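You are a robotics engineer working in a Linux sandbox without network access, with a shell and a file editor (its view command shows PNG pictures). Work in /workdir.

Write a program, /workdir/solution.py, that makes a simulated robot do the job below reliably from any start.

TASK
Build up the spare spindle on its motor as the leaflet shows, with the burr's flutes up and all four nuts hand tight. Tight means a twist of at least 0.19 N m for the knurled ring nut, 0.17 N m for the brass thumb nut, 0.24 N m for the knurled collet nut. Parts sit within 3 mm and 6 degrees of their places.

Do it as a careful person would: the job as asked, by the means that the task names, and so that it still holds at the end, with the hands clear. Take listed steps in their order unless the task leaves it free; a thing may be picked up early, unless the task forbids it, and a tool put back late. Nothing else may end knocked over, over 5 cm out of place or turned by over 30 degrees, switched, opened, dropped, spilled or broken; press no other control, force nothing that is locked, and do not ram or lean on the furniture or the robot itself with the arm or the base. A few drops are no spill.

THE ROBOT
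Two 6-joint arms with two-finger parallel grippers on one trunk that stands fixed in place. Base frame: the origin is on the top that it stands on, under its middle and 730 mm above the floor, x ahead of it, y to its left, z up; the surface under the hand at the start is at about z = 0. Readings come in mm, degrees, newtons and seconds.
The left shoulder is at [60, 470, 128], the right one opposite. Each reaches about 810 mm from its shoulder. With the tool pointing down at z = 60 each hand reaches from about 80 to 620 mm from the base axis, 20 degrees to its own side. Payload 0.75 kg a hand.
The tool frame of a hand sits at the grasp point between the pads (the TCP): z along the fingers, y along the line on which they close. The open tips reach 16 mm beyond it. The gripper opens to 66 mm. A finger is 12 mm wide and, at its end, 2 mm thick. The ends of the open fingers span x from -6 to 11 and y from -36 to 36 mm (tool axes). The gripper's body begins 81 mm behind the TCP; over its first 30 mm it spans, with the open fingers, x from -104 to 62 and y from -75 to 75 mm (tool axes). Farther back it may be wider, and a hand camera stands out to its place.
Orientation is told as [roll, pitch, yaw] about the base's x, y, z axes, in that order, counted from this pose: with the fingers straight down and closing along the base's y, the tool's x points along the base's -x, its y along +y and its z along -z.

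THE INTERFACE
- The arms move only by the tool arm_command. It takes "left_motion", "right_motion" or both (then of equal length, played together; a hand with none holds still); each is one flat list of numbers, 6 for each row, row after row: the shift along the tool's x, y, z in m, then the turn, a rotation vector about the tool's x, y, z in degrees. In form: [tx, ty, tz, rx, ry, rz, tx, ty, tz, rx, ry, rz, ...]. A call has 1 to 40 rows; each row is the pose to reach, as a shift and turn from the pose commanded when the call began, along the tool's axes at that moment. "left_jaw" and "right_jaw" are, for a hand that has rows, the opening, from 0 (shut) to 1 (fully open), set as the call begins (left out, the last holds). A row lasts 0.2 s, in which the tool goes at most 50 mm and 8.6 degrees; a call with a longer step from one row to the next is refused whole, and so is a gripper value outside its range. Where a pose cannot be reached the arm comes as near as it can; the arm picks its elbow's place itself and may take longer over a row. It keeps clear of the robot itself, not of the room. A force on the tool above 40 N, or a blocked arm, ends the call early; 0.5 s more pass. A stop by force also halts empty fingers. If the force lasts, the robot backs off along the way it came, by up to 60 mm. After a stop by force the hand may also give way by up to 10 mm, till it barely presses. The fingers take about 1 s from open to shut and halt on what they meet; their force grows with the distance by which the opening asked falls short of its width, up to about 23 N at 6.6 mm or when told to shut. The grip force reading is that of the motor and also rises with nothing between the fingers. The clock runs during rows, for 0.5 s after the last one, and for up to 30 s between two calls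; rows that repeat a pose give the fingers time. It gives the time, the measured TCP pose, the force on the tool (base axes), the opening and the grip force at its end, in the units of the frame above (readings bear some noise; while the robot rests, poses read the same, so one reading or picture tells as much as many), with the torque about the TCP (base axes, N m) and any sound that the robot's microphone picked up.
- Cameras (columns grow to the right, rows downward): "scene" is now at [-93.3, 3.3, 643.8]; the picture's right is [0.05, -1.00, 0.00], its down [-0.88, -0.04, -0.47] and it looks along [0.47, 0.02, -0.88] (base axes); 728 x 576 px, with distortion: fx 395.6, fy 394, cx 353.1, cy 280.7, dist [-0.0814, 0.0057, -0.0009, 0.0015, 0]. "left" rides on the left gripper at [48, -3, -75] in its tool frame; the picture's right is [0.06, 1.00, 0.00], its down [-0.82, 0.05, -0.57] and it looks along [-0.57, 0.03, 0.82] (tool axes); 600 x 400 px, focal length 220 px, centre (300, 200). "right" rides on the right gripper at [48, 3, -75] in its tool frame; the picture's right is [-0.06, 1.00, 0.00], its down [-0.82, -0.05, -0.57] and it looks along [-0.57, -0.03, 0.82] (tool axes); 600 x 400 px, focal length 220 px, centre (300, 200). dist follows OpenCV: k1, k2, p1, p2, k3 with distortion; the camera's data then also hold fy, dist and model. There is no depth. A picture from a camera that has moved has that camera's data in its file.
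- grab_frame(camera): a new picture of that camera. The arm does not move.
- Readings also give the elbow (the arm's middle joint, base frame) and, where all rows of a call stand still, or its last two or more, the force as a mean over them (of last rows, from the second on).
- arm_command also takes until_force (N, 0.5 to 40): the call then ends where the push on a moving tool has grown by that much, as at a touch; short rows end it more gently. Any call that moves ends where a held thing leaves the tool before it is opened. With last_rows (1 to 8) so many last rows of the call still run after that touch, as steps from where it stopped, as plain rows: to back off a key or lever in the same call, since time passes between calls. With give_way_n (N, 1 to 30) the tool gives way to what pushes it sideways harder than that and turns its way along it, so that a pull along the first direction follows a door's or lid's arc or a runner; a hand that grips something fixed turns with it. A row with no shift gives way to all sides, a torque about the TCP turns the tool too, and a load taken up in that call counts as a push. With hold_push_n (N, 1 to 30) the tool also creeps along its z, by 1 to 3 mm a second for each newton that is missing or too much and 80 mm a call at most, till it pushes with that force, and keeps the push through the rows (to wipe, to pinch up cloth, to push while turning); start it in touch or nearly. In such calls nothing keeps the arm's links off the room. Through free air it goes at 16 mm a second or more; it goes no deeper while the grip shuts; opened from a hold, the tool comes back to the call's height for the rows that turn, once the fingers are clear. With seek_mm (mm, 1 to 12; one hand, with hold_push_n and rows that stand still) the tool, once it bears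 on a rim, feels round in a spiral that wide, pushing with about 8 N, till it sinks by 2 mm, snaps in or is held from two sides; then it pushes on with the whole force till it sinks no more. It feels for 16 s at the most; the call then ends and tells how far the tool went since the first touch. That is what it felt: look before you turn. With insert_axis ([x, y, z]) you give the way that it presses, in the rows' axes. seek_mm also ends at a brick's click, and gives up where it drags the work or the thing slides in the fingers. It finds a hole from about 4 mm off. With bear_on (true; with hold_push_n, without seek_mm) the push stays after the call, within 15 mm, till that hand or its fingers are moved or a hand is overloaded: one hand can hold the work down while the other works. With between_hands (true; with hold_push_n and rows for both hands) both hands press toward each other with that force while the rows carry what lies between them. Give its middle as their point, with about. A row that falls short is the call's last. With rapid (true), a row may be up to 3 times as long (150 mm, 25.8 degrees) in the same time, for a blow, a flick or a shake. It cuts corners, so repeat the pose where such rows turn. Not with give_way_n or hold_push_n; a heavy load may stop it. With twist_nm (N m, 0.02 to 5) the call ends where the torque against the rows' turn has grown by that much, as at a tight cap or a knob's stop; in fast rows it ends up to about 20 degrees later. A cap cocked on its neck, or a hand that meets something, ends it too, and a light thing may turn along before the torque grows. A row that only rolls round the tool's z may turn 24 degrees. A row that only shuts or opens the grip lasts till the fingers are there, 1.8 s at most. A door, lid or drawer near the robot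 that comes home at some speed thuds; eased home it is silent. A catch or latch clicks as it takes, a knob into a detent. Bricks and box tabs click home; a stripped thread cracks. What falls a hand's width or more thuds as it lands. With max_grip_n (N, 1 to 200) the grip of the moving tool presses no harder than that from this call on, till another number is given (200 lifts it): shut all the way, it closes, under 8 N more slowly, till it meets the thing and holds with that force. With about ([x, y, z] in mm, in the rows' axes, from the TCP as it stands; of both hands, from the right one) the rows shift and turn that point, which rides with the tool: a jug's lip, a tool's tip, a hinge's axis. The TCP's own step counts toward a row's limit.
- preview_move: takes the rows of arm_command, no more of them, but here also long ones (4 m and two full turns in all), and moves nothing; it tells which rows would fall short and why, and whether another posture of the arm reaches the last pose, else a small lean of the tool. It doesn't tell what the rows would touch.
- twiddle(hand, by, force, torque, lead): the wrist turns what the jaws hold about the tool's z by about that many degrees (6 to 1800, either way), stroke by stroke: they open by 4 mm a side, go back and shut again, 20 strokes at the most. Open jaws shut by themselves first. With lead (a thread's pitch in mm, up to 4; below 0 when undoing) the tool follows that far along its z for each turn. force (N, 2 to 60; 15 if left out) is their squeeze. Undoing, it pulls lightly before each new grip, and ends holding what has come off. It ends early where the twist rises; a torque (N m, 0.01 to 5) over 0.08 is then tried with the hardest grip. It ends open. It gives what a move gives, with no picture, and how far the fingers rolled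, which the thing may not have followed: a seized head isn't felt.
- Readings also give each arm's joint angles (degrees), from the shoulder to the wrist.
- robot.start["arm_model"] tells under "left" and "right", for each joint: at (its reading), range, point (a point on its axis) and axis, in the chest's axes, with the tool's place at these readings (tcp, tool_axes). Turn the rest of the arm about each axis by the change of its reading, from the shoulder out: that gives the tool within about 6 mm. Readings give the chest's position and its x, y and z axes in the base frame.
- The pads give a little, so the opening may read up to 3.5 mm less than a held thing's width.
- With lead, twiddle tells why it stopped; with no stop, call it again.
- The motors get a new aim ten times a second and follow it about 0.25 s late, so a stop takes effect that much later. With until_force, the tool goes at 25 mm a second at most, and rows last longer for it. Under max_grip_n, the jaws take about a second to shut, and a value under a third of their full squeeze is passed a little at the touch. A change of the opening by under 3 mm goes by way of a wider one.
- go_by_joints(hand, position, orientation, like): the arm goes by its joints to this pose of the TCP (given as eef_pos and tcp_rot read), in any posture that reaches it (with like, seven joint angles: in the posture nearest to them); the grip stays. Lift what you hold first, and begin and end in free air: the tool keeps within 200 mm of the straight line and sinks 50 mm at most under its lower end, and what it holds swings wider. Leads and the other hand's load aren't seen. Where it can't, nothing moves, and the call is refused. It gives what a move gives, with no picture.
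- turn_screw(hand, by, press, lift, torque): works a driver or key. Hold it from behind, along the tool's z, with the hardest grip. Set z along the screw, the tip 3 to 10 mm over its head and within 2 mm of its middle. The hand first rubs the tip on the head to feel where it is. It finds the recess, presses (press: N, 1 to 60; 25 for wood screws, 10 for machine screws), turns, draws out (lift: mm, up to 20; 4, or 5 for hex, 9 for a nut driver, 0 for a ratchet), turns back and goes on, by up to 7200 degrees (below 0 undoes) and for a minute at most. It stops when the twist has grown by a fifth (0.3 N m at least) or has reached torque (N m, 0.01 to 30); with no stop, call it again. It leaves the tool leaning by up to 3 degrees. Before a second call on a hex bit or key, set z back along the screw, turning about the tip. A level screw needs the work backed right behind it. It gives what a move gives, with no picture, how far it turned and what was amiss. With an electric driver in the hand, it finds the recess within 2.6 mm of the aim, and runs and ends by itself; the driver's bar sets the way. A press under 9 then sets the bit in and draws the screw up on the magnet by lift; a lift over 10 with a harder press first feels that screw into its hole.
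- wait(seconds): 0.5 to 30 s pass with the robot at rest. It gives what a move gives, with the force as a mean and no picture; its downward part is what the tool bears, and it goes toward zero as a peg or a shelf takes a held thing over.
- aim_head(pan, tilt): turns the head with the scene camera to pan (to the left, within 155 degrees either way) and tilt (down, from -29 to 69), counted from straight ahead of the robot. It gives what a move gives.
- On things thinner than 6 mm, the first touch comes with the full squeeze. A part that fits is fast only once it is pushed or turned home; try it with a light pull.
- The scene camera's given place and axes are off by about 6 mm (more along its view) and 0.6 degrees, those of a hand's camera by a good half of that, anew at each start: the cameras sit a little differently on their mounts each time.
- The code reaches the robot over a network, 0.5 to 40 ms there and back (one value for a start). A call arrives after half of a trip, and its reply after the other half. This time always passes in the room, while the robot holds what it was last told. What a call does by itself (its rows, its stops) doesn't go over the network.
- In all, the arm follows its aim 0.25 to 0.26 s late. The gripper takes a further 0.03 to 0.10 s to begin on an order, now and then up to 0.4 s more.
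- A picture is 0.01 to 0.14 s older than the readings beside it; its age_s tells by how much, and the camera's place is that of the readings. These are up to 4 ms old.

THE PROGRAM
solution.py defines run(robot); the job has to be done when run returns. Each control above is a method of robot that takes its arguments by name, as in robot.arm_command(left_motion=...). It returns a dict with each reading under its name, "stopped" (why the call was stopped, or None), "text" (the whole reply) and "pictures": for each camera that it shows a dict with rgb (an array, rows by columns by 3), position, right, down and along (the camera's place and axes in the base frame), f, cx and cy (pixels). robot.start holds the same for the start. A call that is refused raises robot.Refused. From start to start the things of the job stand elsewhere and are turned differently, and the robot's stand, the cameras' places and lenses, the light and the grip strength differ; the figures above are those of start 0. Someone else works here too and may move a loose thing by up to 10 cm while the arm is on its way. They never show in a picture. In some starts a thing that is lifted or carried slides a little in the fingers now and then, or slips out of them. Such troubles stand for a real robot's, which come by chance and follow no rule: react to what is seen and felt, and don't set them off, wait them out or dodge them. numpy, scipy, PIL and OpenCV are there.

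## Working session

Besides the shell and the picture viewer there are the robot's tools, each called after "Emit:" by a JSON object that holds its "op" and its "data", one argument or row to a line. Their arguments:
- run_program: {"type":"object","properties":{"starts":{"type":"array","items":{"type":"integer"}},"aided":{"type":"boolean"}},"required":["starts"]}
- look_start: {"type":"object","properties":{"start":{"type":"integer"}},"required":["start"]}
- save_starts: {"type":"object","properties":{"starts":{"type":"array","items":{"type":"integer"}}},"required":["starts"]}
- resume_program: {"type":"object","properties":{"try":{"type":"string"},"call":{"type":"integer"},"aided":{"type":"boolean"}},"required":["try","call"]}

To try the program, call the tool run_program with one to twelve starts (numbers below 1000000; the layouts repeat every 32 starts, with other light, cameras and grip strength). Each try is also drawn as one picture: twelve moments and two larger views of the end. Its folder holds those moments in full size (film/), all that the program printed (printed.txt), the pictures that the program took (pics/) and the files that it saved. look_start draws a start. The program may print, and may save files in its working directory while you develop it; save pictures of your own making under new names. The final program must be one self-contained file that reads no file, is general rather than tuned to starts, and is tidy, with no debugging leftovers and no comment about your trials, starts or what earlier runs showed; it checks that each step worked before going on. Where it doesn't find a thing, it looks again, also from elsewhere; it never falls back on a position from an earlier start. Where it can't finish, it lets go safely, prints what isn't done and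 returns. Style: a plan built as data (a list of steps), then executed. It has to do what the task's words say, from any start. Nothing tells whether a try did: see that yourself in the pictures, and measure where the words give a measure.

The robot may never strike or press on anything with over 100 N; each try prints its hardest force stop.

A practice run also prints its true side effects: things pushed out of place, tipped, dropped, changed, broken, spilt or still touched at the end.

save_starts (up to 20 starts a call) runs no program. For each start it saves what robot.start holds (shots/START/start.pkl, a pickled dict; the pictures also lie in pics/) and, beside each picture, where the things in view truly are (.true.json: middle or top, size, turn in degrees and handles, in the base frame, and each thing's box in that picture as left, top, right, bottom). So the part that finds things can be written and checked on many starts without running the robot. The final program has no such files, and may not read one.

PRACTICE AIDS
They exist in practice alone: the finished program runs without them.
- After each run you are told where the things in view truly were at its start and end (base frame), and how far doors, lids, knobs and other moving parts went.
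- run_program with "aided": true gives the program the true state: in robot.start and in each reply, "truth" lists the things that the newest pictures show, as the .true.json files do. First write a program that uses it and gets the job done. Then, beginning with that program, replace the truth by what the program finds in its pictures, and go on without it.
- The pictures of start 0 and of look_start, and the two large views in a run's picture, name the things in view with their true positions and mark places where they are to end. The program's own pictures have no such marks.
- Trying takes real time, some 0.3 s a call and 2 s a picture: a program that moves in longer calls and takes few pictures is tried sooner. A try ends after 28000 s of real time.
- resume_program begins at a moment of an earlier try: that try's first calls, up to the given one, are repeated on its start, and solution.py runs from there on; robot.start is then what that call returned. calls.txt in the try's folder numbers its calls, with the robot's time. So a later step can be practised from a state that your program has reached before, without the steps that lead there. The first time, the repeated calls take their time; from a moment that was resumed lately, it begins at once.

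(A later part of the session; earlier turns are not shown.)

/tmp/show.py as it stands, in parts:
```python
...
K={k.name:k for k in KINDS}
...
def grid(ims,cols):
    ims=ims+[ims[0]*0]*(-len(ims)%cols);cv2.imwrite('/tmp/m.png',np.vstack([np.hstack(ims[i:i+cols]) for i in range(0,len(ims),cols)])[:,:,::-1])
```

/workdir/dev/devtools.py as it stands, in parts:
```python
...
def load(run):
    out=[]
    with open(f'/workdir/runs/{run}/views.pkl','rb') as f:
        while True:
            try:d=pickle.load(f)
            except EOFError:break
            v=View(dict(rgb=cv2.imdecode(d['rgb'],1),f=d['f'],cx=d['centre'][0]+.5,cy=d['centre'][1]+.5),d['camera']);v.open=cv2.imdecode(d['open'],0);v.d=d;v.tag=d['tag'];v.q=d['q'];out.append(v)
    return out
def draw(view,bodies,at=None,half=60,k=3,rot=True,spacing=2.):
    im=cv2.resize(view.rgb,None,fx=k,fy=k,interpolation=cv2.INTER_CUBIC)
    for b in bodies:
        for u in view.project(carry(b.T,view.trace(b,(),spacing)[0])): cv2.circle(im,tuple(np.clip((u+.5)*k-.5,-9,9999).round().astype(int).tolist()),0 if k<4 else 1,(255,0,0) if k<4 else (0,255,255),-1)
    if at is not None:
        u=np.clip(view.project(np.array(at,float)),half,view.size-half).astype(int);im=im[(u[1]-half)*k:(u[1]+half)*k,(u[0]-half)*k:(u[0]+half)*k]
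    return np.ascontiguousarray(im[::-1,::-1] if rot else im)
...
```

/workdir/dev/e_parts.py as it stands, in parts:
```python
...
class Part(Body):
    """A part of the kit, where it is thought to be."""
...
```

```bash
cd /workdir && grep -h END runs/016_start*/log.txt; sed -n '1,420p' runs/016_start18/log.txt | grep -v "more \|roll \|inspect\|close\| at \[" | cut -c9-175 | head -330
```

```text
[ 3539] END cpu 389 (2058.1, 1298)
[ 2741] END cpu 154 (1288.4, 996)
[ 2349] END cpu 147 (1226.3, 929)
[ 1492] END cpu 225 (840.5, 505)
[ 2673] END cpu 148 (1312.4, 1016)
[ 1157] END cpu 580 (613.5, 116)
  found [(' bearing', [231.0, 182.0, 6.0], 0, 0.75), (' bearing', [-206.0, 204.0, 6.0], 0, 0.9), ('ring nut', [80.0, 172.0, 18.0], 0, 0.67), ('ust ring', [60.0, -406.0
== steel dowel (46.7, 27)
  grip steel dowel left 2.4 lean 20 [10.21  0.   32.75] to (28, 28) [-72.   2. 129. -18.  33.  49.] [-56.  25.  79. -19.  80. 109.]
  shut 6.6
   narrow [ 0.07 -0.04  0.11  0.07  0.59 -0.06] 0.51 wide [-1.62  0.01 -0.72  0.09 -0.27 -0.05] 0.97 0.84
   held foot [ 28.98  27.98 115.98] mid [ 28.99  27.99 130.98] 0.1 TRUE [ 29.  28. 130.] tilt 0 yaw -100.0
   down 2.6 [-0.63 -0.28] 104.6 [0.6, -2.3, 1.8] 0.2
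   down 1.4 [ 0.22 -0.43] 103.2 [-0.4, -0.9, 1.8] 0.4
   down 1.5 [ 0.11 -0.45] 101.7 [-0.2, -0.7, 1.8] 0.4
   down 2.9 [-0.33  0.07] 98.8 [1.3, -1.4, 2.7] 0.3
   down 1.8 [0.02 0.21] 97.0 [0.5, -0.8, 2.5] 0.5
   down 2.0 [-0.1   0.18] 95.0 [-0.3, -1.1, 2.0] 0.5
   down 2.0 [ 0.09 -0.04] 93.0 [-0.2, -0.5, 2.0] 0.5
   down 2.2 [-0.02  0.08] 90.8 [0.8, -0.4, 3.5] 0.5
   down 2.5 [0.11 0.37] 88.3 [0.7, -1.2, 2.3] 0.6
   down 2.2 [0.08 0.3 ] 86.1 [0.8, -0.2, 2.1] 0.5
   down 2.0 [0.26 0.27] 84.1 [0.8, 0.2, 1.7] 0.5
   down 1.0 [0.24 0.21] 83.1 [2.6, -2.5, 8.3] 0.4
   down -0.0 [0.3  0.03] 83.1 [3.3, -2.7, 11.5] 0.4
   down 0.1 [ 0.41 -0.13] 83.0 [2.1, -0.9, 11.7] 0.5
   narrow [-0.04  0.01 -0.04  0.01  0.13 -0.  ] 0.38 wide [ 0.01  0.01  0.01  0.01  0.57 -0.01] 0.38 0.88
   held foot [28.7  27.99 82.91] mid [28.58 28.06 97.91] 0.5 TRUE [28. 28. 97.] tilt 0 yaw -100.0
  sits 0.83 0.83 [28.04 27.77 82.14] mid [27.95 27.79 97.14] 0.3 TRUE [28. 28. 97.] tilt 0 yaw -100.0 (119.3, 60)
== steel dowel (119.3, 60)
  grip steel dowel left 1.2 lean 20 [10.21 -0.   32.75] to (-28, -28) [-83.  46.  56.   4.  57.  -9.] [-81.  28.  74.  21.  77. -95.]
  shut 6.7
   narrow [-0.09 -0.08  0.02  0.14 -0.44 -0.14] 0.42 wide [  0.29  -0.05   0.72   0.14 -11.12  -0.12] 0.84 0.82
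   held foot [-23.35 -26.1  108.32] mid [-26.26 -26.68 123.03] 11.4 TRUE [-27. -27. 127.] tilt 1 yaw -85.0
  TROUBLE the steel dowel has slid in the fingers (151.6, 74)
   narrow [-0.04  0.12  0.02 -0.34 -0.15  0.17] 0.91 wide [-0.28  0.14  1.69 -0.4  -1.01  0.19] 0.93 0.86
   held foot [-84.59 154.93  31.29] mid [-84.82 154.97  46.28] 0.9 TRUE [-85. 155.  50.] tilt 11 yaw -169.0
   down 3.2 [1.13 0.74] 19.2 [0.3, -0.5, 2.5] 0.4
   down 2.8 [-0.83  0.44] 16.4 [-0.8, -1.5, 3.2] 0.1
   down 2.8 [-0.63 -0.21] 13.6 [-0.3, -1.2, 2.9] 0.2
   down 2.6 [0.32 0.56] 11.0 [-0.4, -0.6, 2.6] 0.2
  grip steel dowel left 11.2 lean 50 [20.39 -0.   34.63] to (-28, -28) [-94.  -6. 153.  82.  29.  58.] [-90.  14. 108.  63.  47. -99.]
  shut 6.8
   narrow [-0.21 -0.08 -0.15  0.04 -0.42 -0.02] 0.96 wide [-0.02 -0.09 -0.25  0.03 -1.28 -0.01] 0.96 0.93
   held foot [-27.38 -26.86 110.9 ] mid [-27.56 -26.82 125.9 ] 0.7 TRUE [-28. -27. 126.] tilt 180 yaw 113.0
   down 1.6 [ 0.11 -0.04] 102.8 [0.6, -0.6, 1.9] 0.3
   down 2.5 [ 0.03 -0.09] 100.3 [-0.1, -1.1, 2.9] 0.3
   down 2.7 [ 0.26 -0.32] 97.6 [-1.0, -0.7, 2.2] 0.5
   down 2.3 [ 0.48 -0.57] 95.2 [-0.8, -1.1, 1.4] 0.5
   down 2.1 [ 0.75 -0.19] 93.1 [0.7, 0.4, 3.6] 0.6
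   down 0.5 [ 1.04 -0.58] 92.6 [1.1, 0.2, 2.3] 0.7
   down 2.3 [ 0.83 -0.53] 90.3 [1.0, -2.9, 2.9] 0.5
   down 1.4 [ 1.   -0.44] 88.8 [1.0, -2.5, 2.4] 0.6
   down 1.7 [ 1.11 -0.47] 87.2 [0.6, -2.4, 2.2] 0.7
   down 2.7 [ 0.83 -0.55] 84.5 [0.5, -0.5, 2.7] 0.5
   down 1.6 [ 0.94 -0.41] 82.9 [0.7, -1.4, 1.9] 0.5
   down 0.4 [ 0.96 -0.36] 82.5 [-0.2, -0.9, 4.6] 0.6
   down 0.2 [ 1.17 -0.54] 82.4 [-1.0, 2.8, 7.2] 0.7
   narrow [ 0.02  0.02  0.03 -0.03  0.03  0.04] 0.82 wide [ 0.    0.02  0.08 -0.03  0.    0.04] 0.82 0.89
   held foot [-27.29 -28.11  81.83] mid [-27.48 -28.16  96.83] 0.7 TRUE [-28. -28.  97.] tilt 179 yaw 113.0
  sits 0.97 0.97 [-28.03 -27.95  81.53] mid [-28.   -27.87  96.53] 0.3 TRUE [-28. -28.  97.] tilt 180 yaw 113.0 (240.2, 121)
== end shield (240.2, 121)
  grip end shield right 6.0 lean 30 [10.5   0.   29.42] to (0, 0) [ 61.  45.  60. -12.  54.  36.] [71. 17. 92. -2. 40. -1.]
  shut 46.4
   narrow [ 0.66 -0.09  0.06  0.63  0.21 -0.09] 0.67 wide [ 1.18 -0.36 -0.5   0.29  0.13 -0.08] 0.73 0.96
   held foot [ -0.1   -0.25 225.28] mid [ -0.13   0.01 236.28] 1.3 TRUE [  0.   0. 236.] tilt 2 yaw -90.0
   down 4.9 [ 1.06 -0.35] 218.2 [3.1, 7.1, -0.1] 0.8
   down 4.4 [ 0.73 -0.99] 213.8 [1.7, 6.5, 0.4] 1.0
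   down 2.9 [ 0.89 -0.54] 210.9 [1.4, 4.3, -0.8] 1.0
   down 12.7 [-0.06 -0.2 ] 198.1 [2.9, 8.9, -0.3] 0.5
   down 4.2 [ 0.13 -0.51] 193.9 [2.0, 6.5, 0.4] 0.6
   down 3.3 [ 0.37 -0.71] 190.6 [2.3, 6.4, -0.8] 0.6
   down 2.5 [-0.18 -0.94] 188.1 [1.6, 7.0, -0.2] 0.6
   down 1.9 [ 0.19 -0.84] 186.2 [2.7, 5.6, 0.5] 0.4
   down 11.1 [-0.08 -0.29] 175.1 [2.0, 5.0, -0.5] 0.4
   down 1.5 [ 0.26 -0.63] 173.6 [-0.4, -1.1, -1.9] 0.3
   down 2.5 [ 0.19 -0.54] 171.1 [1.1, 3.1, -0.1] 0.3
   down 2.0 [ 0.25 -0.39] 169.1 [0.2, 2.1, -0.4] 0.3
   down 1.6 [ 0.17 -0.49] 167.5 [0.1, 1.4, -0.6] 0.3
   down 1.3 [ 0.21 -0.64] 166.2 [0.7, 2.2, 0.8] 0.3
   down 1.3 [ 0.08 -0.52] 164.9 [0.1, 2.2, 1.2] 0.2
   down 1.1 [-0.01 -0.72] 163.8 [0.5, 2.1, 0.1] 0.2
   down 1.3 [-0.29 -0.82] 162.5 [0.0, 2.6, 0.2] 0.2
   down 1.3 [-0.08 -0.92] 161.2 [-0.6, 2.5, 0.7] 0.2
   down 1.3 [-0.16 -0.91] 159.9 [0.0, 2.1, -0.6] 0.2
   down 35.1 [ 0.3  -0.01] 124.8 [-0.4, 0.4, -0.2] 0.4
   down 0.7 [ 0.28 -0.46] 124.1 [0.2, 1.1, -0.3] 0.3
   down 0.2 [ 0.28 -0.56] 123.9 [-0.6, -0.8, -1.4] 0.3
   down 0.2 [ 0.18 -0.36] 123.7 [-0.2, 1.2, 0.7] 0.3
   narrow [-0.08 -0.05 -0.14 -0.33 -0.22  0.14] 0.6 wide [-0.08 -0.05 -0.14 -0.33 -0.22  0.14] 0.6 0.88
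   held foot [  0.63  -0.11 123.74] mid [  0.63  -0.21 134.74] 0.5 TRUE [  0.   0. 135.] tilt 1 yaw -90.0
   peck [-0.19  0.53] 127.6
   down 3.0 [ 0.18 -0.59] 124.6 [0.2, 0.9, -0.2] 0.2
   down 1.0 [ 0.27 -0.21] 123.6 [0.0, 2.0, 0.2] 0.4
   down 0.1 [0.4  0.14] 123.5 [0.4, 1.3, 0.4] 0.5
   down 1.5 [ 0.21 -0.25] 122.0 [1.1, 1.1, -0.1] 0.5
   down 0.3 [ 0.16 -0.32] 121.7 [-0.1, 1.8, 0.6] 0.5
   down 0.9 [0.49 0.15] 120.8 [0.5, 1.1, 0.2] 0.7
   down 1.2 [0.36 0.27] 119.6 [0.1, 1.1, -0.1] 0.7
   down 1.6 [0.31 0.12] 118.0 [0.4, 2.5, -0.6] 0.8
   down 0.1 [0.44 0.47] 117.9 [-0.2, 1.7, 0.7] 0.9
   down 2.0 [ 0.37 -0.14] 115.9 [-0.6, 1.5, 1.1] 0.9
   down 0.3 [ 0.38 -0.24] 115.6 [-0.2, 1.9, -0.3] 0.9
   down 1.1 [ 0.32 -0.29] 114.5 [0.6, 1.0, 0.5] 1.0
   down 1.2 [ 0.01 -0.54] 113.3 [-1.0, -0.8, -1.1] 0.9
   down 0.1 [ 0.11 -0.64] 113.2 [0.4, 0.5, -0.2] 0.9
   down 0.4 [ 0.25 -0.19] 112.8 [0.0, 1.6, 0.4] 1.0
   narrow [ 0.02  0.02  0.14  0.1  -0.47 -0.  ] 0.63 wide [ 0.02  0.02  0.14  0.1  -0.47 -0.  ] 0.63 0.9
   held foot [  0.53  -0.1  112.64] mid [  0.41  -0.37 123.63] 1.5 TRUE [  0.   0. 124.] tilt 2 yaw -90.0
   peck [-0.18  0.63] 118.7
   down 0.4 [-0.21  0.6 ] 118.3 [0.9, 1.6, -0.1] 0.6
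   down 1.2 [ 0.25 -0.02] 117.1 [-0.7, 2.1, 0.4] 0.6
   down 1.1 [ 0.14 -0.57] 116.0 [0.8, 2.6, 0.4] 0.5
   down 0.2 [ 0.14 -0.57] 115.8 [0.3, -0.2, -0.6] 0.5
   down 0.9 [ 0.18 -0.41] 114.9 [-0.1, 2.1, 0.7] 0.6
   down 0.5 [ 0.09 -0.52] 114.4 [-0.3, 0.6, -0.9] 0.6
   down 0.4 [ 0.4  -0.52] 114.0 [0.6, 3.7, 0.2] 0.6
   down 0.2 [ 0.4  -0.52] 113.8 [0.0, 0.7, 0.9] 0.6
   narrow [ 0.03  0.04 -0.01 -0.09 -0.02 -0.02] 0.64 wide [ 0.03  0.04 -0.01 -0.09 -0.02 -0.02] 0.64 0.91
   held foot [  0.33  -0.66 113.51] mid [  0.28  -0.77 124.51] 0.6 TRUE [  0.  -1. 125.] tilt 1 yaw -90.0
   peck [0.19 0.36] 117.7
   down 1.0 [ 0.15 -0.65] 116.7 [1.1, 2.4, 0.1] 0.4
   down 0.4 [ 0.19 -0.5 ] 116.3 [0.6, 1.5, -0.5] 0.5
   down 0.1 [ 0.42 -0.15] 116.2 [-0.1, -0.2, 0.0] 0.6
   narrow [-0.07  0.   -0.16 -0.01 -0.52  0.08] 0.66 wide [-0.07  0.   -0.16 -0.01 -0.52  0.08] 0.66 0.9
   held foot [  0.57  -0.09 116.29] mid [  0.45  -0.27 127.29] 1.1 TRUE [  0.   0. 127.] tilt 2 yaw -90.0
   peck [-0.2   0.64] 122.0
   down 2.1 [-0.   -0.48] 119.8 [0.5, 1.5, -0.4] 0.4
   down 0.8 [-0.06 -0.63] 119.0 [0.9, 2.9, -0.3] 0.5
   down 0.2 [-0.06 -0.53] 118.8 [-0.1, 0.2, -0.4] 0.5
   down 0.6 [-0.12 -0.18] 118.2 [0.4, 0.7, 0.4] 0.6
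   down 0.3 [-0.14 -0.33] 117.9 [0.7, 1.0, -0.8] 0.5
   down 0.9 [ 0.1  -0.08] 117.0 [0.9, 0.7, 0.9] 0.6
   down 0.3 [ 0.1  -0.18] 116.7 [0.5, 0.6, -0.5] 0.6
   down 1.7 [ 0.12 -0.67] 115.1 [0.3, 1.6, -0.2] 0.6
   down 1.4 [ 0.3  -0.38] 113.7 [1.1, 2.2, 0.3] 0.8
   down 0.8 [ 0.24 -0.53] 112.9 [-0.3, 1.2, 0.1] 0.9
   down 0.9 [ 0.25 -0.53] 112.0 [0.3, 2.4, -0.1] 0.9
   down 0.9 [ 0.2  -0.58] 111.1 [-0.1, 1.4, 0.5] 1.0
   down 0.3 [ 0.2  -0.58] 110.8 [0.2, 0.5, -0.4] 1.0
   down 1.1 [ 0.15 -0.43] 109.7 [-0.5, 0.9, 0.7] 1.1
   down 1.3 [ 0.2  -0.39] 108.4 [0.5, 1.4, 0.2] 1.2
   down 1.4 [ 0.15 -0.64] 107.0 [0.2, 1.0, 0.9] 1.3
   down 0.5 [ 0.09 -0.59] 106.5 [0.7, 1.8, 0.5] 1.4
   down 0.6 [ 0.3  -0.59] 105.9 [0.3, 1.3, -0.2] 1.4
   down 0.2 [ 0.3  -0.59] 105.7 [0.9, 0.7, -0.1] 1.4
   down 1.3 [ 0.35 -0.54] 104.4 [0.4, 2.9, 0.2] 1.5
   down 0.5 [ 0.19 -0.5 ] 103.9 [0.1, 0.2, -0.9] 1.6
   down 1.9 [ 0.15 -0.21] 102.0 [0.3, 1.3, 0.2] 1.9
   down 0.3 [ 0.15 -0.31] 101.7 [0.1, 2.0, 0.3] 1.9
   down 0.9 [ 0.17 -0.02] 100.8 [-0.2, 0.9, 0.0] 1.9
   down 0.2 [ 0.17 -0.12] 100.6 [0.8, 1.2, 0.1] 1.9
   down 0.4 [ 0.2  -0.27] 100.2 [0.0, 0.8, -0.4] 2.0
   narrow [ 0.07  0.03  0.02 -0.19 -0.23 -0.05] 0.71 wide [ 0.07  0.03  0.02 -0.19 -0.23 -0.05] 0.71 0.88
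   held foot [  0.16  -0.42 100.18] mid [  0.05  -0.83 111.18] 2.2 TRUE [  0.  -1. 111.] tilt 2 yaw -90.0
  sits 0.8 0.8 [ 0.16 -0.37 93.76] mid [  0.08  -0.44 104.76] 0.5 TRUE [  0.  -1. 105.] tilt 0 yaw -90.0 (357.1, 239)
== ball bearing (357.1, 239)
  grip ball bearing right 5.0 lean 40 [ 6.5  -0.   20.06] to (0, 0) [ 90.  56.  48.  14.  37. -26.] [ 71.  12. 102.  -3.  26.   0.]
  shut 45.9
   narrow [-0.9   0.03  0.72 -0.01 -0.75  0.01] 0.76 wide [-1.05  0.04  0.98  0.01 -0.85 -0.02] 0.77 0.88
   held foot [ -0.24   1.92 230.25] mid [ -0.29   1.91 236.25] 0.4 TRUE [  0.   2. 236.] tilt 0 yaw 108.0
   down 3.2 [ 0.82 -0.37] 222.3 [2.7, 5.1, 1.5] 0.4
   down 1.3 [ 0.86 -0.25] 221.1 [2.6, 4.4, 2.5] 0.3
   down 1.0 [ 0.88 -0.15] 220.1 [1.1, 3.1, 1.2] 0.3
   down 1.9 [ 0.27 -0.53] 218.2 [1.8, 3.4, 1.3] 0.2
   down 1.7 [-0.39 -0.3 ] 216.5 [0.0, 2.1, 2.0] 0.0
   down 1.1 [-0.54  0.03] 215.4 [-0.9, 0.9, 1.3] 0.1
   down 1.9 [-0.68  0.12] 213.5 [0.0, 1.6, 1.2] 0.1
   down 2.6 [-0.61 -0.05] 210.9 [0.0, 0.6, 2.0] 0.1
   down 36.8 [-0.34 -0.33] 174.1 [-0.7, 0.7, 1.6] 0.1
   down 2.4 [ 0.02 -0.2 ] 171.7 [-0.2, 1.2, 1.6] 0.2
   down 1.5 [-0.04 -0.26] 170.2 [1.3, 0.6, 2.3] 0.3
   down 1.4 [ 0.12 -0.38] 168.8 [0.6, 0.5, 2.2] 0.3
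   down 1.1 [ 0.37 -0.15] 167.7 [-0.3, 1.0, 1.0] 0.4
   down 1.5 [-0.46  0.27] 166.2 [-0.1, 1.1, 0.9] 0.4
   down 1.7 [ 0.67 -0.54] 164.5 [0.4, -0.6, 1.0] 0.4
   down 1.9 [ 0.1  -0.36] 162.6 [-0.5, 1.1, 2.5] 0.7
   down 1.4 [-0.44 -0.14] 161.2 [-1.2, 1.6, 2.0] 1.1
   down 0.7 [-0.6  -0.02] 160.5 [0.4, 2.2, 2.0] 1.2
   down 0.5 [-0.54 -0.09] 160.0 [0.1, 2.1, 2.9] 1.2
   down 1.7 [-0.18 -0.06] 158.3 [-0.3, 2.3, 2.4] 1.3
   down 31.8 [-0.09 -0.1 ] 126.5 [-0.2, 0.7, 2.1] 0.4
   down 1.5 [0.09 0.03] 125.0 [0.1, 1.5, 2.5] 0.4
   down 1.1 [0.31 0.33] 123.9 [0.4, 0.6, 2.9] 0.4
   down 1.6 [0.19 0.53] 122.3 [-0.7, -0.5, 2.4] 0.5
   down 1.3 [0.08 0.46] 121.0 [-0.7, -0.2, 1.4] 0.6
   down 1.3 [0.1  0.36] 119.7 [-0.1, -1.1, 1.4] 0.6
   down 1.4 [0.24 0.31] 118.3 [-0.2, 0.1, 1.8] 0.4
   down 2.0 [0.38 0.21] 116.3 [-0.6, -0.1, 2.1] 0.4
   down 0.4 [0.53 0.09] 115.9 [0.0, 0.6, 2.2] 0.4
   down 0.2 [0.39 0.4 ] 115.7 [-1.1, -2.8, 6.5] 0.5
   narrow [ 0.11  0.04 -0.43 -0.05  0.79  0.04] 0.76 wide [ 0.11  0.04 -0.43 -0.05  0.79  0.04] 0.76 0.87
   held foot [  0.27   0.04 115.95] mid [  0.29   0.07 121.95] 0.3 TRUE [  0.   0. 122.] tilt 0 yaw 108.0
  sits 1.0 1.0 [  0.12   0.22 116.  ] mid [  0.1    0.17 122.  ] 0.5 TRUE [  0.   0. 122.] tilt 0 yaw 108.0 (426.8, 289)
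== brass spacer (426.8, 289)
  grip brass spacer left 2.5 lean 10 [ 2.56  0.   20.56] to (0, 0) [-33.  15. 114.   2.  39.  -2.] [-69.  17.  84.   1.  68.   2.]
  shut 32.9
   narrow [-0.11 -0.12 -0.06  0.2   2.61 -0.07] 0.41 wide [-1.71 -0.06 -0.51  0.33 -1.17 -0.1 ] 0.86 0.85
   held foot [ -0.48  -2.76 232.93] mid [ -0.55  -2.65 240.93] 1.0 TRUE [ -1.  -2. 242.] tilt 0 yaw -40.0
   down 3.0 [0.95 0.06] 225.3 [3.3, -8.8, 2.9] 0.2
   down 3.2 [ 1.04 -0.36] 222.1 [3.4, -9.5, 2.5] 0.2
   down 1.6 [-0.71 -0.42] 220.5 [1.8, -7.3, 1.4] 0.4
   down 1.6 [0.44 0.61] 218.9 [2.1, -7.2, 1.6] 0.2
   down 1.5 [0.65 0.03] 217.4 [2.6, -7.0, 2.9] 0.1
   down 2.9 [0.51 0.08] 214.5 [3.5, -8.6, 1.9] 0.2
   down 3.3 [0.47 0.59] 211.2 [3.6, -8.5, 3.5] 0.3
   down 38.1 [0.35 0.44] 173.0 [3.2, -7.6, 1.8] 0.2
   down 3.9 [0.14 0.48] 169.1 [2.7, -6.3, 1.7] 0.1
   down 3.0 [0.32 0.86] 166.1 [1.6, -5.6, 1.5] 0.1
   down 2.6 [0.32 0.41] 163.5 [2.8, -4.9, 1.3] 0.1
   down 1.2 [ 0.65 -0.5 ] 162.3 [3.0, -5.9, 1.5] 0.3
   down 2.0 [ 0.75 -0.84] 160.3 [3.3, -7.2, 2.0] 0.4
   down 21.2 [ 0.54 -1.01] 139.1 [1.1, 0.2, 0.8] 0.6
   down 2.2 [ 0.49 -0.83] 136.9 [0.6, -3.6, 1.7] 0.6
   down 1.6 [ 0.49 -0.88] 135.3 [1.4, -4.2, 1.6] 0.7
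   down 1.1 [ 0.39 -0.89] 134.2 [1.7, -3.6, 2.8] 0.7
   down 1.2 [ 0.38 -0.79] 133.0 [0.5, -4.5, 2.9] 0.7
   down 0.4 [ 0.47 -0.8 ] 132.6 [1.0, -2.2, 2.2] 0.7
   down 2.6 [ 0.57 -0.85] 130.0 [1.0, -3.8, 2.7] 0.8
   down 0.5 [ 0.56 -0.82] 129.5 [0.0, -1.9, 2.6] 0.7
   down 1.6 [ 0.46 -0.76] 127.9 [0.3, -2.4, 2.0] 0.8
   down 0.2 [ 0.45 -0.73] 127.7 [1.1, -3.2, 3.0] 0.7
   down 0.3 [ 0.45 -0.73] 127.4 [-0.3, -1.2, 4.0] 0.7
   narrow [ 0.21 -0.02  0.12  0.06 -0.84 -0.01] 0.8 wide [ -0.36   0.02  -2.75   0.04 -74.33  -0.1 ] 0.57 0.78
   held foot [  0.13  -0.77 126.69] mid [  0.07  -0.56 134.69] 1.5 TRUE [  0.   0. 136.] tilt 1 yaw -40.0
  sits 0.91 0.91 [  0.17   0.24 127.9 ] mid [  0.32   0.29 135.9 ] 1.1 TRUE [  0.   0. 136.] tilt 0 yaw -40.0 (481.0, 331)
== ball bearing (481.0, 331)
  grip ball bearing left 0.9 lean 0 [ 0.   0.  18.7] to (0, 0) [-33.  32.  85.   1.  61.  -2.] [-69.  23.  70.   1.  85.   2.]
  shut 45.4
   narrow [-1.24 -0.12  0.31 -0.41  2.94 -0.01] 0.43 wide [-1.35 -0.2  -1.4  -0.11 -0.17 -0.02] 0.83 0.79
   held foot [  0.82  -1.47 236.14] mid [  0.75  -1.48 242.14] 0.7 TRUE [  1.  -2. 242.] tilt 1 yaw 53.0
   down 1.7 [ 0.51 -0.36] 222.6 [3.1, -6.5, 1.0] 0.4
   down 2.5 [0.25 0.05] 220.2 [4.4, -10.0, 3.2] 0.8
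   down 4.2 [0.1  0.08] 216.0 [4.5, -11.2, 2.5] 1.0
   down 4.0 [ 0.17 -0.14] 212.0 [4.9, -10.6, 3.3] 1.0
   down 40.4 [-0.11  0.78] 171.5 [3.6, -10.2, 1.2] 0.3
   down 3.3 [-0.16  0.72] 168.2 [1.9, -6.8, 2.4] 0.1
   down 2.9 [-0.08  0.5 ] 165.3 [1.8, -5.7, 1.5] 0.1
   down 2.6 [0.1  0.38] 162.7 [3.4, -5.5, 1.5] 0.1
   down 3.3 [-0.02  0.36] 159.4 [2.4, -8.0, 2.0] 0.1
   down 7.2 [0.05 0.38] 152.2 [3.2, -9.1, 2.5] 0.0
   down 4.9 [-0.05  0.46] 147.3 [2.8, -8.3, 1.3] 0.1
   down 2.8 [0.15 0.41] 144.5 [2.8, -7.3, 3.8] 0.2
   down 0.0 [0.26 0.35] 144.5 [1.9, -6.9, 6.2] 0.3
   down 0.2 [0.23 0.37] 144.3 [1.1, -3.1, 9.7] 0.9
   narrow [ 0.02  0.02  0.23  0.42  0.34 -0.  ] 0.79 wide [ 0.02  0.02  0.23  0.42  0.34 -0.  ] 0.79 0.72
   held foot [  0.07   0.22 143.6 ] mid [  0.08   0.28 149.6 ] 0.6 TRUE [  0.   0. 150.] tilt 0 yaw 53.0
  sits 0.97 0.97 [  0.13   0.45 144.23] mid [  0.12   0.5  150.23] 0.5 TRUE [  0.   0. 150.] tilt 0 yaw 53.0 (520.8, 363)
== knurled ring nut (520.8, 363)
  grip knurled ring nut left 1.1 lean 10 [ 2.13  0.   19.6 ] to (0, 0) [-47.   8. 121.   2.  39.  -2.] [-69.  16.  79.   1.  73.   2.]
  shut 38.5
   narrow [-0.85 -0.23 -0.95  0.57 -1.49 -0.2 ] 0.73 wide [-1.09 -0.26 -0.51  0.63 -2.6  -0.22] 0.73 0.85
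   held foot [  0.23  -1.03 234.25] mid [  0.2   -0.91 239.75] 1.3 TRUE [  0.   0. 241.] tilt 0 yaw 50.0
   down 3.3 [ 1.03 -0.45] 224.8 [3.1, -7.3, 3.1] 0.3
   down 4.2 [ 0.79 -0.54] 220.6 [2.9, -9.2, 2.7] 0.3
   down 3.4 [ 0.14 -0.27] 217.2 [1.9, -4.1, -0.1] 0.2
   down 1.9 [-0.21  0.28] 215.3 [3.2, -8.3, 2.7] 0.4
   down 1.7 [-0.02  0.17] 213.6 [3.0, -9.5, 3.0] 0.4
   down 2.0 [-0.03 -0.04] 211.6 [3.3, -8.8, 3.3] 0.4
   down 37.8 [-0.07 -0.07] 173.8 [3.2, -8.6, 1.9] 0.4
   down 3.9 [-0.21  0.44] 169.9 [2.7, -5.6, 1.6] 0.5
   down 3.1 [-0.22  0.29] 166.8 [1.7, -5.6, 0.8] 0.4
   down 2.0 [-0.13  0.37] 164.8 [1.5, -6.2, 1.1] 0.4
   down 1.5 [-0.12  0.13] 163.3 [1.5, -6.3, 2.0] 0.3
   down 0.5 [ 0.1  -0.24] 162.8 [2.5, -6.4, 3.4] 0.2
   down 0.7 [ 0.11 -0.98] 162.1 [2.5, -6.1, 1.9] 0.2
   down 0.0 [ 0.11 -0.88] 162.1 [2.1, -6.6, 2.0] 0.2
   down 1.4 [ 0.37 -1.04] 160.6 [0.8, -2.1, 5.1] 0.2
   down -0.1 [ 0.16 -1.  ] 160.8 [0.9, -5.1, -1.7] 0.1
   down 0.1 [ 0.36 -1.  ] 160.7 [0.3, -2.5, 7.0] 0.1
   narrow [ 0.4   0.28  0.02  0.24 -0.16 -0.04] 0.71 wide [ 0.4   0.28  0.02  0.24 -0.16 -0.04] 0.71 0.75
   held foot [  0.21  -0.08 160.14] mid [  0.21  -0.06 165.64] 0.2 TRUE [  0.   0. 167.] tilt 0 yaw 50.0
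  sits 1.01 1.01 [ -0.14  -0.06 160.45] mid [ -0.19  -0.06 165.95] 0.5 TRUE [  0.   0. 167.] tilt 0 yaw 50.0 (560.8, 397)
  # 431 arm_command stopped in row 6 (left hand): the torque grew by the amount asked; the commanded pose is now the measured one
  sits 0.93 0.93 [ -0.1   -0.43 155.84] mid [ -0.13  -0.38 161.34] 0.6 TRUE [  0.   0. 162.] tilt 0 yaw -8.0 (626.5, 441)
== nose housing (626.5, 441)
  grip nose housing left 0.7 lean 10 [12.11 -0.   73.23] to (0, 0) [-29. -23. 142.  -4.  50.  27.] [-71.  17.  78.   5.  74. -26.]
  shut 57.2
   narrow [-0.43 -0.06 -0.14  0.02 -0.31  0.21] 0.75 wide [-0.43 -0.06 -0.15  0.02 -0.31  0.2 ] 0.75 0.8
   held foot [  0.08  -0.42 226.54] mid [  0.44  -1.12 264.53] 1.2 TRUE [  0.  -1. 265.] tilt 1 yaw 90.0
   down 2.9 [ 0.37 -0.75] 217.2 [3.4, -8.8, 2.1] 0.9
   down 5.0 [ 0.23 -0.25] 212.2 [4.1, -10.1, 3.2] 1.4
   down 51.1 [-0.57 -0.13] 161.2 [3.6, -10.3, 2.4] 0.5
   down 3.6 [0.53 0.26] 157.6 [3.0, -7.9, 0.7] 0.4
   down 2.8 [0.22 0.76] 154.8 [2.2, -8.3, 1.2] 0.6
   down 3.7 [-0.16  0.5 ] 151.1 [3.0, -8.0, 1.4] 0.6
   down 3.5 [0.12 0.48] 147.6 [1.3, -4.6, 0.9] 0.6
   down 3.9 [-0.2   0.36] 143.7 [2.1, -5.5, 0.3] 0.6
   down 9.6 [-0.47 -0.09] 134.1 [2.6, -9.5, 0.8] 0.6
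   down 3.4 [0.62 0.2 ] 130.7 [2.2, -5.8, 0.3] 0.6
   down 3.9 [-0.04  0.64] 126.8 [2.0, -4.9, -0.2] 0.7
   down 3.5 [-0.16  0.52] 123.3 [2.0, -4.5, 0.0] 0.7
   down 3.0 [-0.48  0.61] 120.3 [0.9, -5.7, 0.5] 0.7
   down 3.3 [-0.2   0.39] 117.0 [1.1, -6.3, 0.6] 0.7
   down 3.6 [-0.42  0.26] 113.4 [1.1, -5.8, -0.2] 0.6
   down 2.8 [-0.34  0.45] 110.6 [2.0, -5.9, 1.1] 0.6
   down 2.2 [-0.19  0.18] 108.4 [1.4, -3.9, 0.2] 0.5
   down 3.5 [-0.31  0.77] 104.9 [2.3, -5.4, 0.2] 0.5
   down 0.5 [0.2  0.05] 104.3 [2.5, -4.9, 5.3] 0.4
   down 0.0 [ 0.23 -0.  ] 104.3 [2.5, -5.6, 5.4] 0.3
   down 0.1 [ 0.6  -1.08] 104.2 [0.5, -1.6, 8.4] 0.6
   narrow [ 0.05 -0.05 -0.23  0.14  0.51 -0.03] 0.77 wide [ 0.05 -0.05 -0.23  0.14  0.51 -0.03] 0.77 0.7
   held foot [  0.41  -0.63 103.92] mid [  0.31  -0.6  141.92] 0.1 TRUE [  0.   0. 142.] tilt 0 yaw 90.0
  sits 0.87 0.87 [  0.38  -0.56 103.77] mid [  0.3   -0.65 141.77] 0.2 TRUE [  0.   0. 142.] tilt 0 yaw 90.0 (673.0, 480)
== brass thumb nut (673.0, 480)
  grip brass thumb nut left 0.1 lean 0 [ 0.   0.  20.2] to (0, 49) [-87.   9. 123.   1.  47.   3.] [-67.  14.  77.   1.  88.  -6.]
  shut 20.4
   narrow [-0.06  0.1   0.2   0.15  0.8  -0.  ] 0.84 wide [-0.06  0.1   0.2   0.15  0.8  -0.  ] 0.84 0.83
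   held foot [ -1.18  49.12 203.76] mid [ -1.09  48.96 211.26] 1.5 TRUE [ -2.  50. 213.] tilt 1 yaw -49.0
   down 2.9 [ 0.48 -0.55] 196.7 [0.6, -2.9, 0.4] 0.4
   down 2.8 [0.12 0.2 ] 193.9 [1.3, -3.6, 1.5] 0.6
   down 2.1 [ 0.53 -0.25] 191.8 [1.8, -5.1, 2.0] 0.5
   down 2.5 [ 0.29 -0.03] 189.3 [2.6, -4.6, 2.0] 0.6
   down 2.3 [0.37 0.06] 187.0 [1.7, -4.5, 2.0] 0.6
   down 1.7 [ 0.19 -0.28] 185.3 [1.0, -2.6, 0.8] 0.5
   down 0.0 [ 0.29 -0.28] 185.3 [1.7, -4.4, 3.4] 0.5
   down 0.0 [ 0.3  -0.31] 185.3 [2.3, -4.2, 8.1] 0.4
   narrow [-0.13  0.01  0.16  0.03  0.   -0.  ] 0.74 wide [-0.13  0.01  0.16  0.03  0.   -0.  ] 0.74 0.85
   held foot [  0.62  48.55 184.86] mid [  0.64  48.5  192.36] 0.5 TRUE [  0.  49. 194.] tilt 0 yaw -48.0
  # 560 arm_command stopped in row 4 (left hand): the torque grew by the amount asked; the commanded pose is now the measured one
  # 575 arm_command stopped in row 2 (left hand): the torque grew by the amount asked; the commanded pose is now the measured one
  sits 0.8 0.8 [  0.41  48.87 179.85] mid [  0.35  48.85 187.35] 0.5 TRUE [  0.  49. 187.] tilt 0 yaw -176.0 (816.2, 593)
== brass thumb nut (816.2, 593)
  grip brass thumb nut right 0.3 lean 0 [ 0.   0.  20.2] to (0, -49) [49. 27. 90. -2. 62. 47.] [69. 27. 56. -2. 96. -3.]
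  shut 20.7
   narrow [-0.41 -0.07 -0.75 -0.03 -1.21 -0.01] 0.61 wide [-0.93  0.05 -0.24  0.04  2.41  0.01] 0.74 0.84
   held foot [  0.21 -48.34 208.37] mid [  0.25 -48.01 215.86] 2.6 TRUE [  0. -48. 216.] tilt 1 yaw -102.0
   down 2.2 [ 0.08 -0.17] 194.4 [1.3, 1.7, -2.0] 0.8
   down 0.7 [ 0.27 -0.1 ] 193.7 [1.9, 7.7, 2.8] 0.9
   down 3.0 [0.05 0.09] 190.7 [3.4, 7.9, 3.7] 1.0
   down 2.2 [0.35 0.03] 188.5 [3.9, 8.6, 2.7] 0.9
   down 3.1 [-0.4   0.13] 185.4 [3.6, 10.5, 4.0] 1.0
   down 0.0 [-0.28  0.25] 185.4 [2.3, 7.4, 9.7] 0.8
   down 0.0 [-0.34  0.28] 185.4 [2.3, 9.0, 5.5] 0.4
   narrow [-0.12 -0.18  0.14 -0.1   1.48  0.01] 0.89 wide [-0.12 -0.18  0.14 -0.1   1.48  0.01] 0.89 0.85
   held foot [ -0.01 -48.72 185.48] mid [  0.05 -48.5  192.98] 1.8 TRUE [  0. -49. 194.] tilt 0 yaw -100.0
```

```bash
cd /workdir && awk '/== steel dowel/{c++} c==2' runs/016_start18/log.txt | head -12 | cut -c9-200; cat /tmp/show.py; python - <<'E'
import sys;sys.path.insert(0,'/workdir/dev')
import os;os.chdir('/tmp')
from devtools import *
V=load('016_start18')
for i,v in enumerate(V):
    if v.tag=='hand': print(i,v.d['bodies'][0][0][-10:],end='; ')
E
```

```text
== steel dowel (119.3, 60)
  inspect steel dowel [ -87.98 -174.65   26.95] 0 True 0.83 30 TRUE [ -88. -174.   27.] tilt 0 yaw -169.0
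  grip steel dowel left 1.2 lean 20 [10.21 -0.   32.75] to (-28, -28) [-83.  46.  56.   4.  57.  -9.] [-81.  28.  74.  21.  77. -95.]
  close 0.93 [ 0.19  0.33 -0.03  0.02 -0.01 -0.  ] 0.78 TRUE [ -88. -174.   27.] tilt 0 yaw -169.0
  at [-0.91 -0.26  0.07 -0.2  -0.18  0.2 ] [1.0, -8.9, -1.0]
  shut 6.7
   narrow [-0.09 -0.08  0.02  0.14 -0.44 -0.14] 0.42 wide [  0.29  -0.05   0.72   0.14 -11.12  -0.12] 0.84 0.82
   held foot [-23.35 -26.1  108.32] mid [-26.26 -26.68 123.03] 11.4 TRUE [-27. -27. 127.] tilt 1 yaw -85.0
  TROUBLE the steel dowel has slid in the fingers (151.6, 74)
   narrow [-0.04  0.12  0.02 -0.34 -0.15  0.17] 0.91 wide [-0.28  0.14  1.69 -0.4  -1.01  0.19] 0.93 0.86
   held foot [-84.59 154.93  31.29] mid [-84.82 154.97  46.28] 0.9 TRUE [-85. 155.  50.] tilt 11 yaw -169.0
   down 3.2 [1.13 0.74] 19.2 [0.3, -0.5, 2.5] 0.4
import sys;sys.path.insert(0,'/workdir/dev')
from devtools import *
K={k.name:k for k in KINDS}
def crops(run,sel,half=60,k=3):
    V=load(run);out=[]
    for i,v in enumerate(V):
        if 'bodies' in v.d and sel(i,v):
            n,T=v.d['bodies'][0];b=Part(K[n],T);im=draw(v,[b],b.middle,half,k);cv2.putText(im,f'{i} {v.tag}',(2,12),0,.45,(255,255,0));out.append(im)
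    return out
def grid(ims,cols):
    ims=ims+[ims[0]*0]*(-len(ims)%cols);cv2.imwrite('/tmp/m.png',np.vstack([np.hstack(ims[i:i+cols]) for i in range(0,len(ims),cols)])[:,:,::-1])
14 teel dowel; 15 teel dowel; 20 teel dowel; 21 teel dowel; 29 teel dowel; 30 teel dowel; 37 end shield; 38 end shield; 39 end shield; 40 end shield; 41 end shield; 42 end shield; 47 ll bearing; 48 ll bearing; 53 ass spacer; 54 ass spacer; 59 ll bearing; 60 ll bearing; 65 d ring nut; 66 d ring nut; 72 se housing; 73 se housing; 78  thumb nut; 79  thumb nut; 84  thumb nut; 85  thumb nut; 90 dust ring; 91 dust ring; 96 ing collet; 97 ing collet; 104 mming burr; 105 mming burr; 110 collet nut; 111 collet nut; 
```

```bash
cd /tmp && export OPENBLAS_NUM_THREADS=1 && python - <<'E'
from show import *
V=load('016_start18');out=[]
for i in (14,20,78,96,104,110):
    v=V[i];n,T=v.d['bodies'][0];b=Part(K[n],T)
    a=draw(v,[],b.middle,45,4);v2=v;rgb=v.rgb.copy();v.rgb=(rgb*(0.55+0.45*v.open[...,None])).astype(np.uint8);c=draw(v,[b],b.middle,45,4);out+=[a,c]
grid(out,4)
E
```

```text
(no output)
```

View /tmp/m.png

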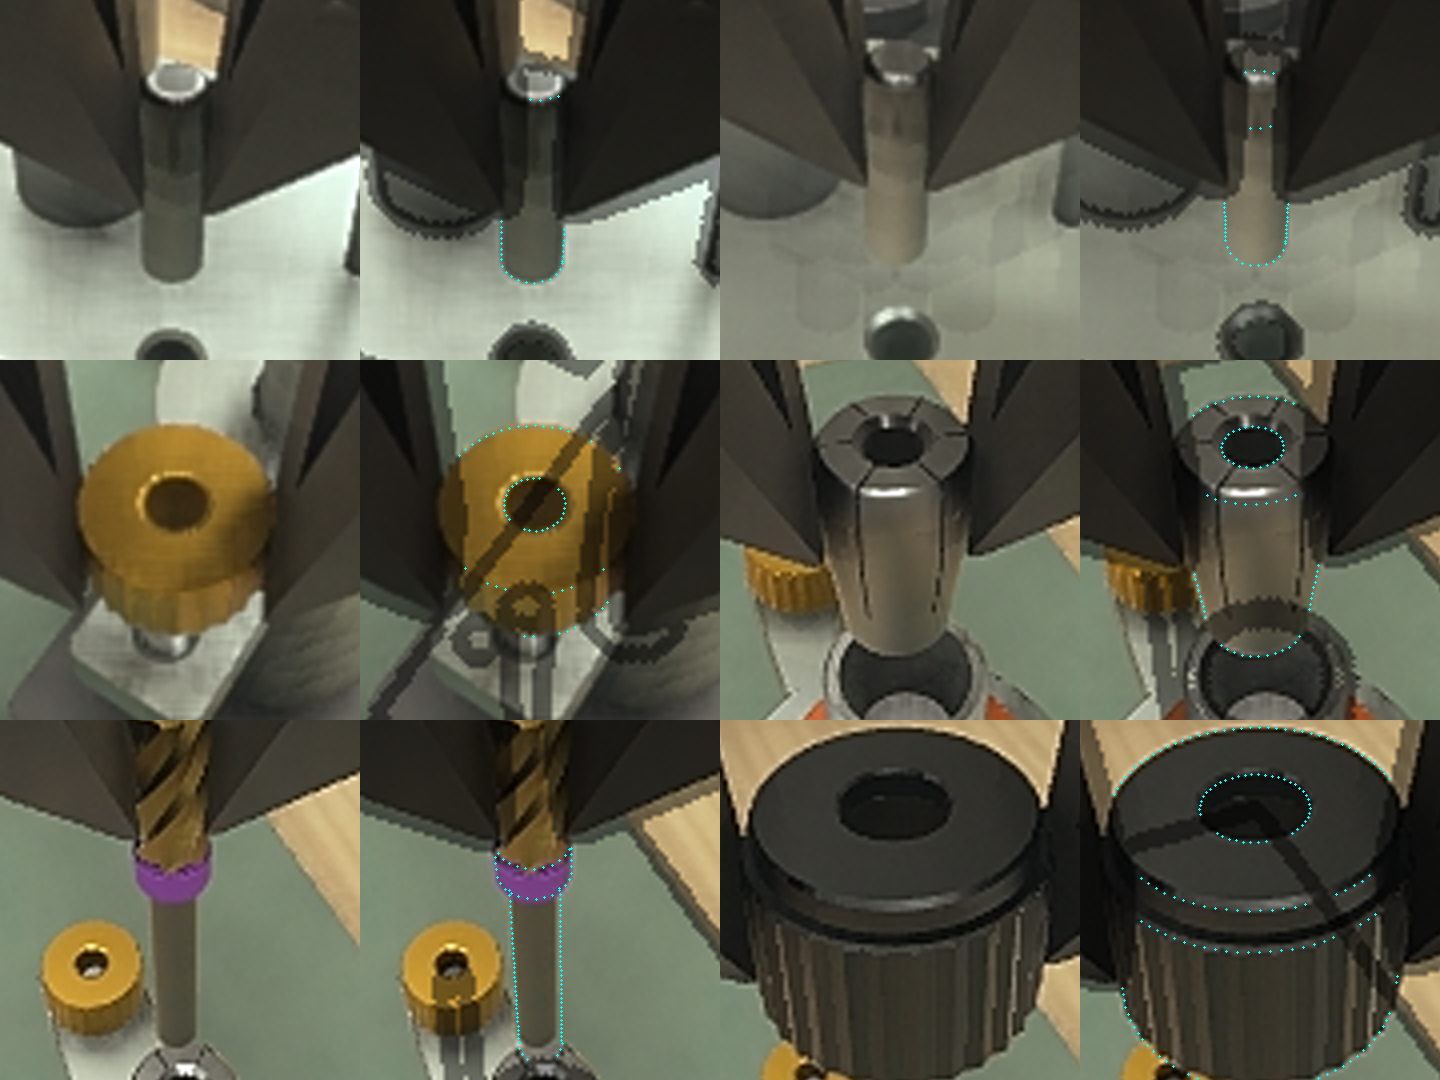

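```bash
cd /workdir/dev && cat edit.py && cp -r /workdir/dev /workdir/dev_016 && grep -n "rig\b\|RIG\|was_stopped" *.py | grep -v "^dev\|^findtest\|^fittest\|^shapefit\|^replay\|^resid\|^exp_seq" | cut -c1-170; grep -h -B3 "robot's body" ../runs/016_start*/log.txt | cut -c9-330 | head -20
```

```text
import re
def sub(f,a,b):
    f='/workdir/dev/'+f;s=open(f).read();assert s.count(a)>=1,(f,a);open(f,'w').write(s.replace(a,b,1))
def redef(f,name,new):
    """replaces def/class NAME (at any indent) by the new text"""
    f='/workdir/dev/'+f;L=open(f).read().split('\n')
    i=[k for k,l in enumerate(L) if re.match(r'\s*(def|class) '+name+r'\b',l)];assert len(i)==1,(name,i);i=i[0]
    ind=len(L[i])-len(L[i].lstrip());j=i+1
    while j<len(L) and (not L[j].strip() or len(L[j])-len(L[j].lstrip())>ind):j+=1
    while not L[j-1].strip():j-=1
    if not new:
        while L[i-1].lstrip().startswith('@'):i-=1
        while not L[i-1].strip():i-=1
    open(f,'w').write('\n'.join(L[:i]+(new.strip('\n').split('\n') if new else [])+L[j:]))
d_arm.py:148:        self.sag, self.was_stopped = np.zeros(6), False
d_arm.py:213:    def sight(self, view, rig, covers=()):
d_arm.py:214:        """Fits the rig in a picture and learns from it; tells whether it was there."""
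d_arm.py:218:        view.camera, start, self.drift = camera, rig.T, np.eye(4)
d_arm.py:219:        found = fit(rig, [view], 4 * spread, covers, (3, 2, 1.5), start, 4)
d_arm.py:224:                start = nudged(start, steps[edge_scores(Body(rig.shape, start), [view], steps, covers, 9)[0].argmax()])
d_arm.py:225:            second = fit(rig, [view], 4 * spread, covers, (6, 4, 3, 2, 1.5), start, 4)
d_arm.py:265:                self.aim, self.was_stopped = self.aim_after_stop([self.aim] + aims[:len(rows)]), True
d_arm.py:343:            self.was_stopped = False
e_parts.py:13:RIG = Shape(
g_find.py:19:        body = Body(RIG, shift(*view.on_level(middles[k], 20)[:2]) @ shift(25))
g_find.py:137:    mat = mat[view.shows(mat + UP, [Body(RIG, np.eye(4))])]
i_bench.py:21:        self.rig, self.leaflet, self.parts = Body(RIG, np.eye(4)), [], []
i_bench.py:32:        return [self.rig] + self.fixtures + self.leaflet + [part for part in self.parts if part not in but]
i_bench.py:36:        return [self.rig] + self.fixtures[1:] + self.leaflet
i_bench.py:51:        if arm.was_stopped:
i_bench.py:70:        arm.sight(view, self.rig, held + self.parts)
i_bench.py:71:        view.discount([self.rig] + self.leaflet[:1])
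i_bench.py:82:            view.discount([self.rig] + self.leaflet[:1])
j_work.py:80:                elif arm.gap < JAW - 3 or arm.was_stopped:
j_work.py:146:        view, load, covers = self.look(arm), arm.load, [self.rig] + [part for part in self.parts if part.fitted]
j_work.py:236:        if arm.was_stopped:
j_work.py:260:        view, covers = self.look(arm), [self.rig] + [other for other in self.parts if other.fitted]
j_work.py:301:                if arm.was_stopped:
plantest.py:32:            B=[Body(RIG,np.eye(4))]+fixtures(stand)+LF+[o for o in P if o is not p]
why.py:10:            return st,p,arms,[Body(RIG,np.eye(4))]+fixtures(stand)+LF+[o for o in P if o is not p]
why.py:12:def who(b): return b.kind.name if hasattr(b,'kind') else {id(RIG):'rig',id(SHEET):'sheet',id(SHEET_FOOT):'sfoot'}.get(id(b.shape),'fix')
  inspect brass spacer [-153.26  293.49    8.06] 0 True 0.62 134 TRUE [-153.  293.    8.] tilt 0 yaw 130.0
  grip brass spacer left 10.9 lean 20 [ 5.08  0.   20.16] to (0, 0) [-116.  -10.  149.   14.   58. -152.] [-73.   8.  98.  -2.  54.  10.]
  close 0.9 [ 1.89  0.3  -0.02  0.08 -0.29  0.04] 0.62 TRUE [-153.  293.    8.] tilt 0 yaw 130.0
  # 231 arm_command left hand out of reach, approached as far as the arm can: row 4 (row 4: the arm would meet the robot's body; short by 9.0 mm and 0.0 degrees)

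  inspect brass spacer [-152.17  294.16    7.89] 0 True 0.62 51 TRUE [-153.  293.    8.] tilt 0 yaw 130.0
  grip brass spacer left 12.0 lean 20 [-1.08  0.   20.16] to (0, 0) [-116.   -9.  148.   14.   58.   28.] [ -70.    9.   97.  -10.   57. -142.]
  close 0.9 [-0.19 -0.41  0.08  0.18 -0.16 -0.01] 0.61 TRUE [-153.  293.    8.] tilt 0 yaw 130.0
  # 239 arm_command left hand out of reach, approached as far as the arm can: row 4 (row 4: the arm would meet the robot's body; short by 5.0 mm and 0.0 degrees)

  inspect brass spacer [-153.32  293.37    8.03] 0 True 0.64 139 TRUE [-153.  293.    8.] tilt 0 yaw 130.0
  grip brass spacer left 14.9 lean 20 [ 5.08 -0.   20.16] to (0, 0) [-116.  -10.  149.   14.   58. -152.] [-73.   8.  98.  -2.  54.  10.]
  close 0.95 [ 1.19  0.09 -0.36  0.11  0.27 -0.02] 0.52 TRUE [-153.  293.    8.] tilt 0 yaw 130.0
  # 252 arm_command left hand out of reach, approached as far as the arm can: row 4 (row 4: the arm would meet the robot's body; short by 10.0 mm and 0.0 degrees)

  inspect brass spacer [-153.04  293.57    8.18] 0 True 0.59 116 TRUE [-153.  293.    8.] tilt 0 yaw 130.0
  grip brass spacer left 16.0 lean 20 [-1.08  0.   20.16] to (0, 0) [-117.   -9.  148.   14.   58.   28.] [ -70.    9.   97.  -10.   57. -142.]
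  close 0.85 [ 0.71  0.09  0.19  0.19 -0.29 -0.03] 0.65 TRUE [-153.  293.    8.] tilt 0 yaw 130.0
  # 264 arm_command left hand out of reach, approached as far as the arm can: row 4 (row 4: the arm would meet the robot's body; short by 4.0 mm and 0.0 degrees)
```

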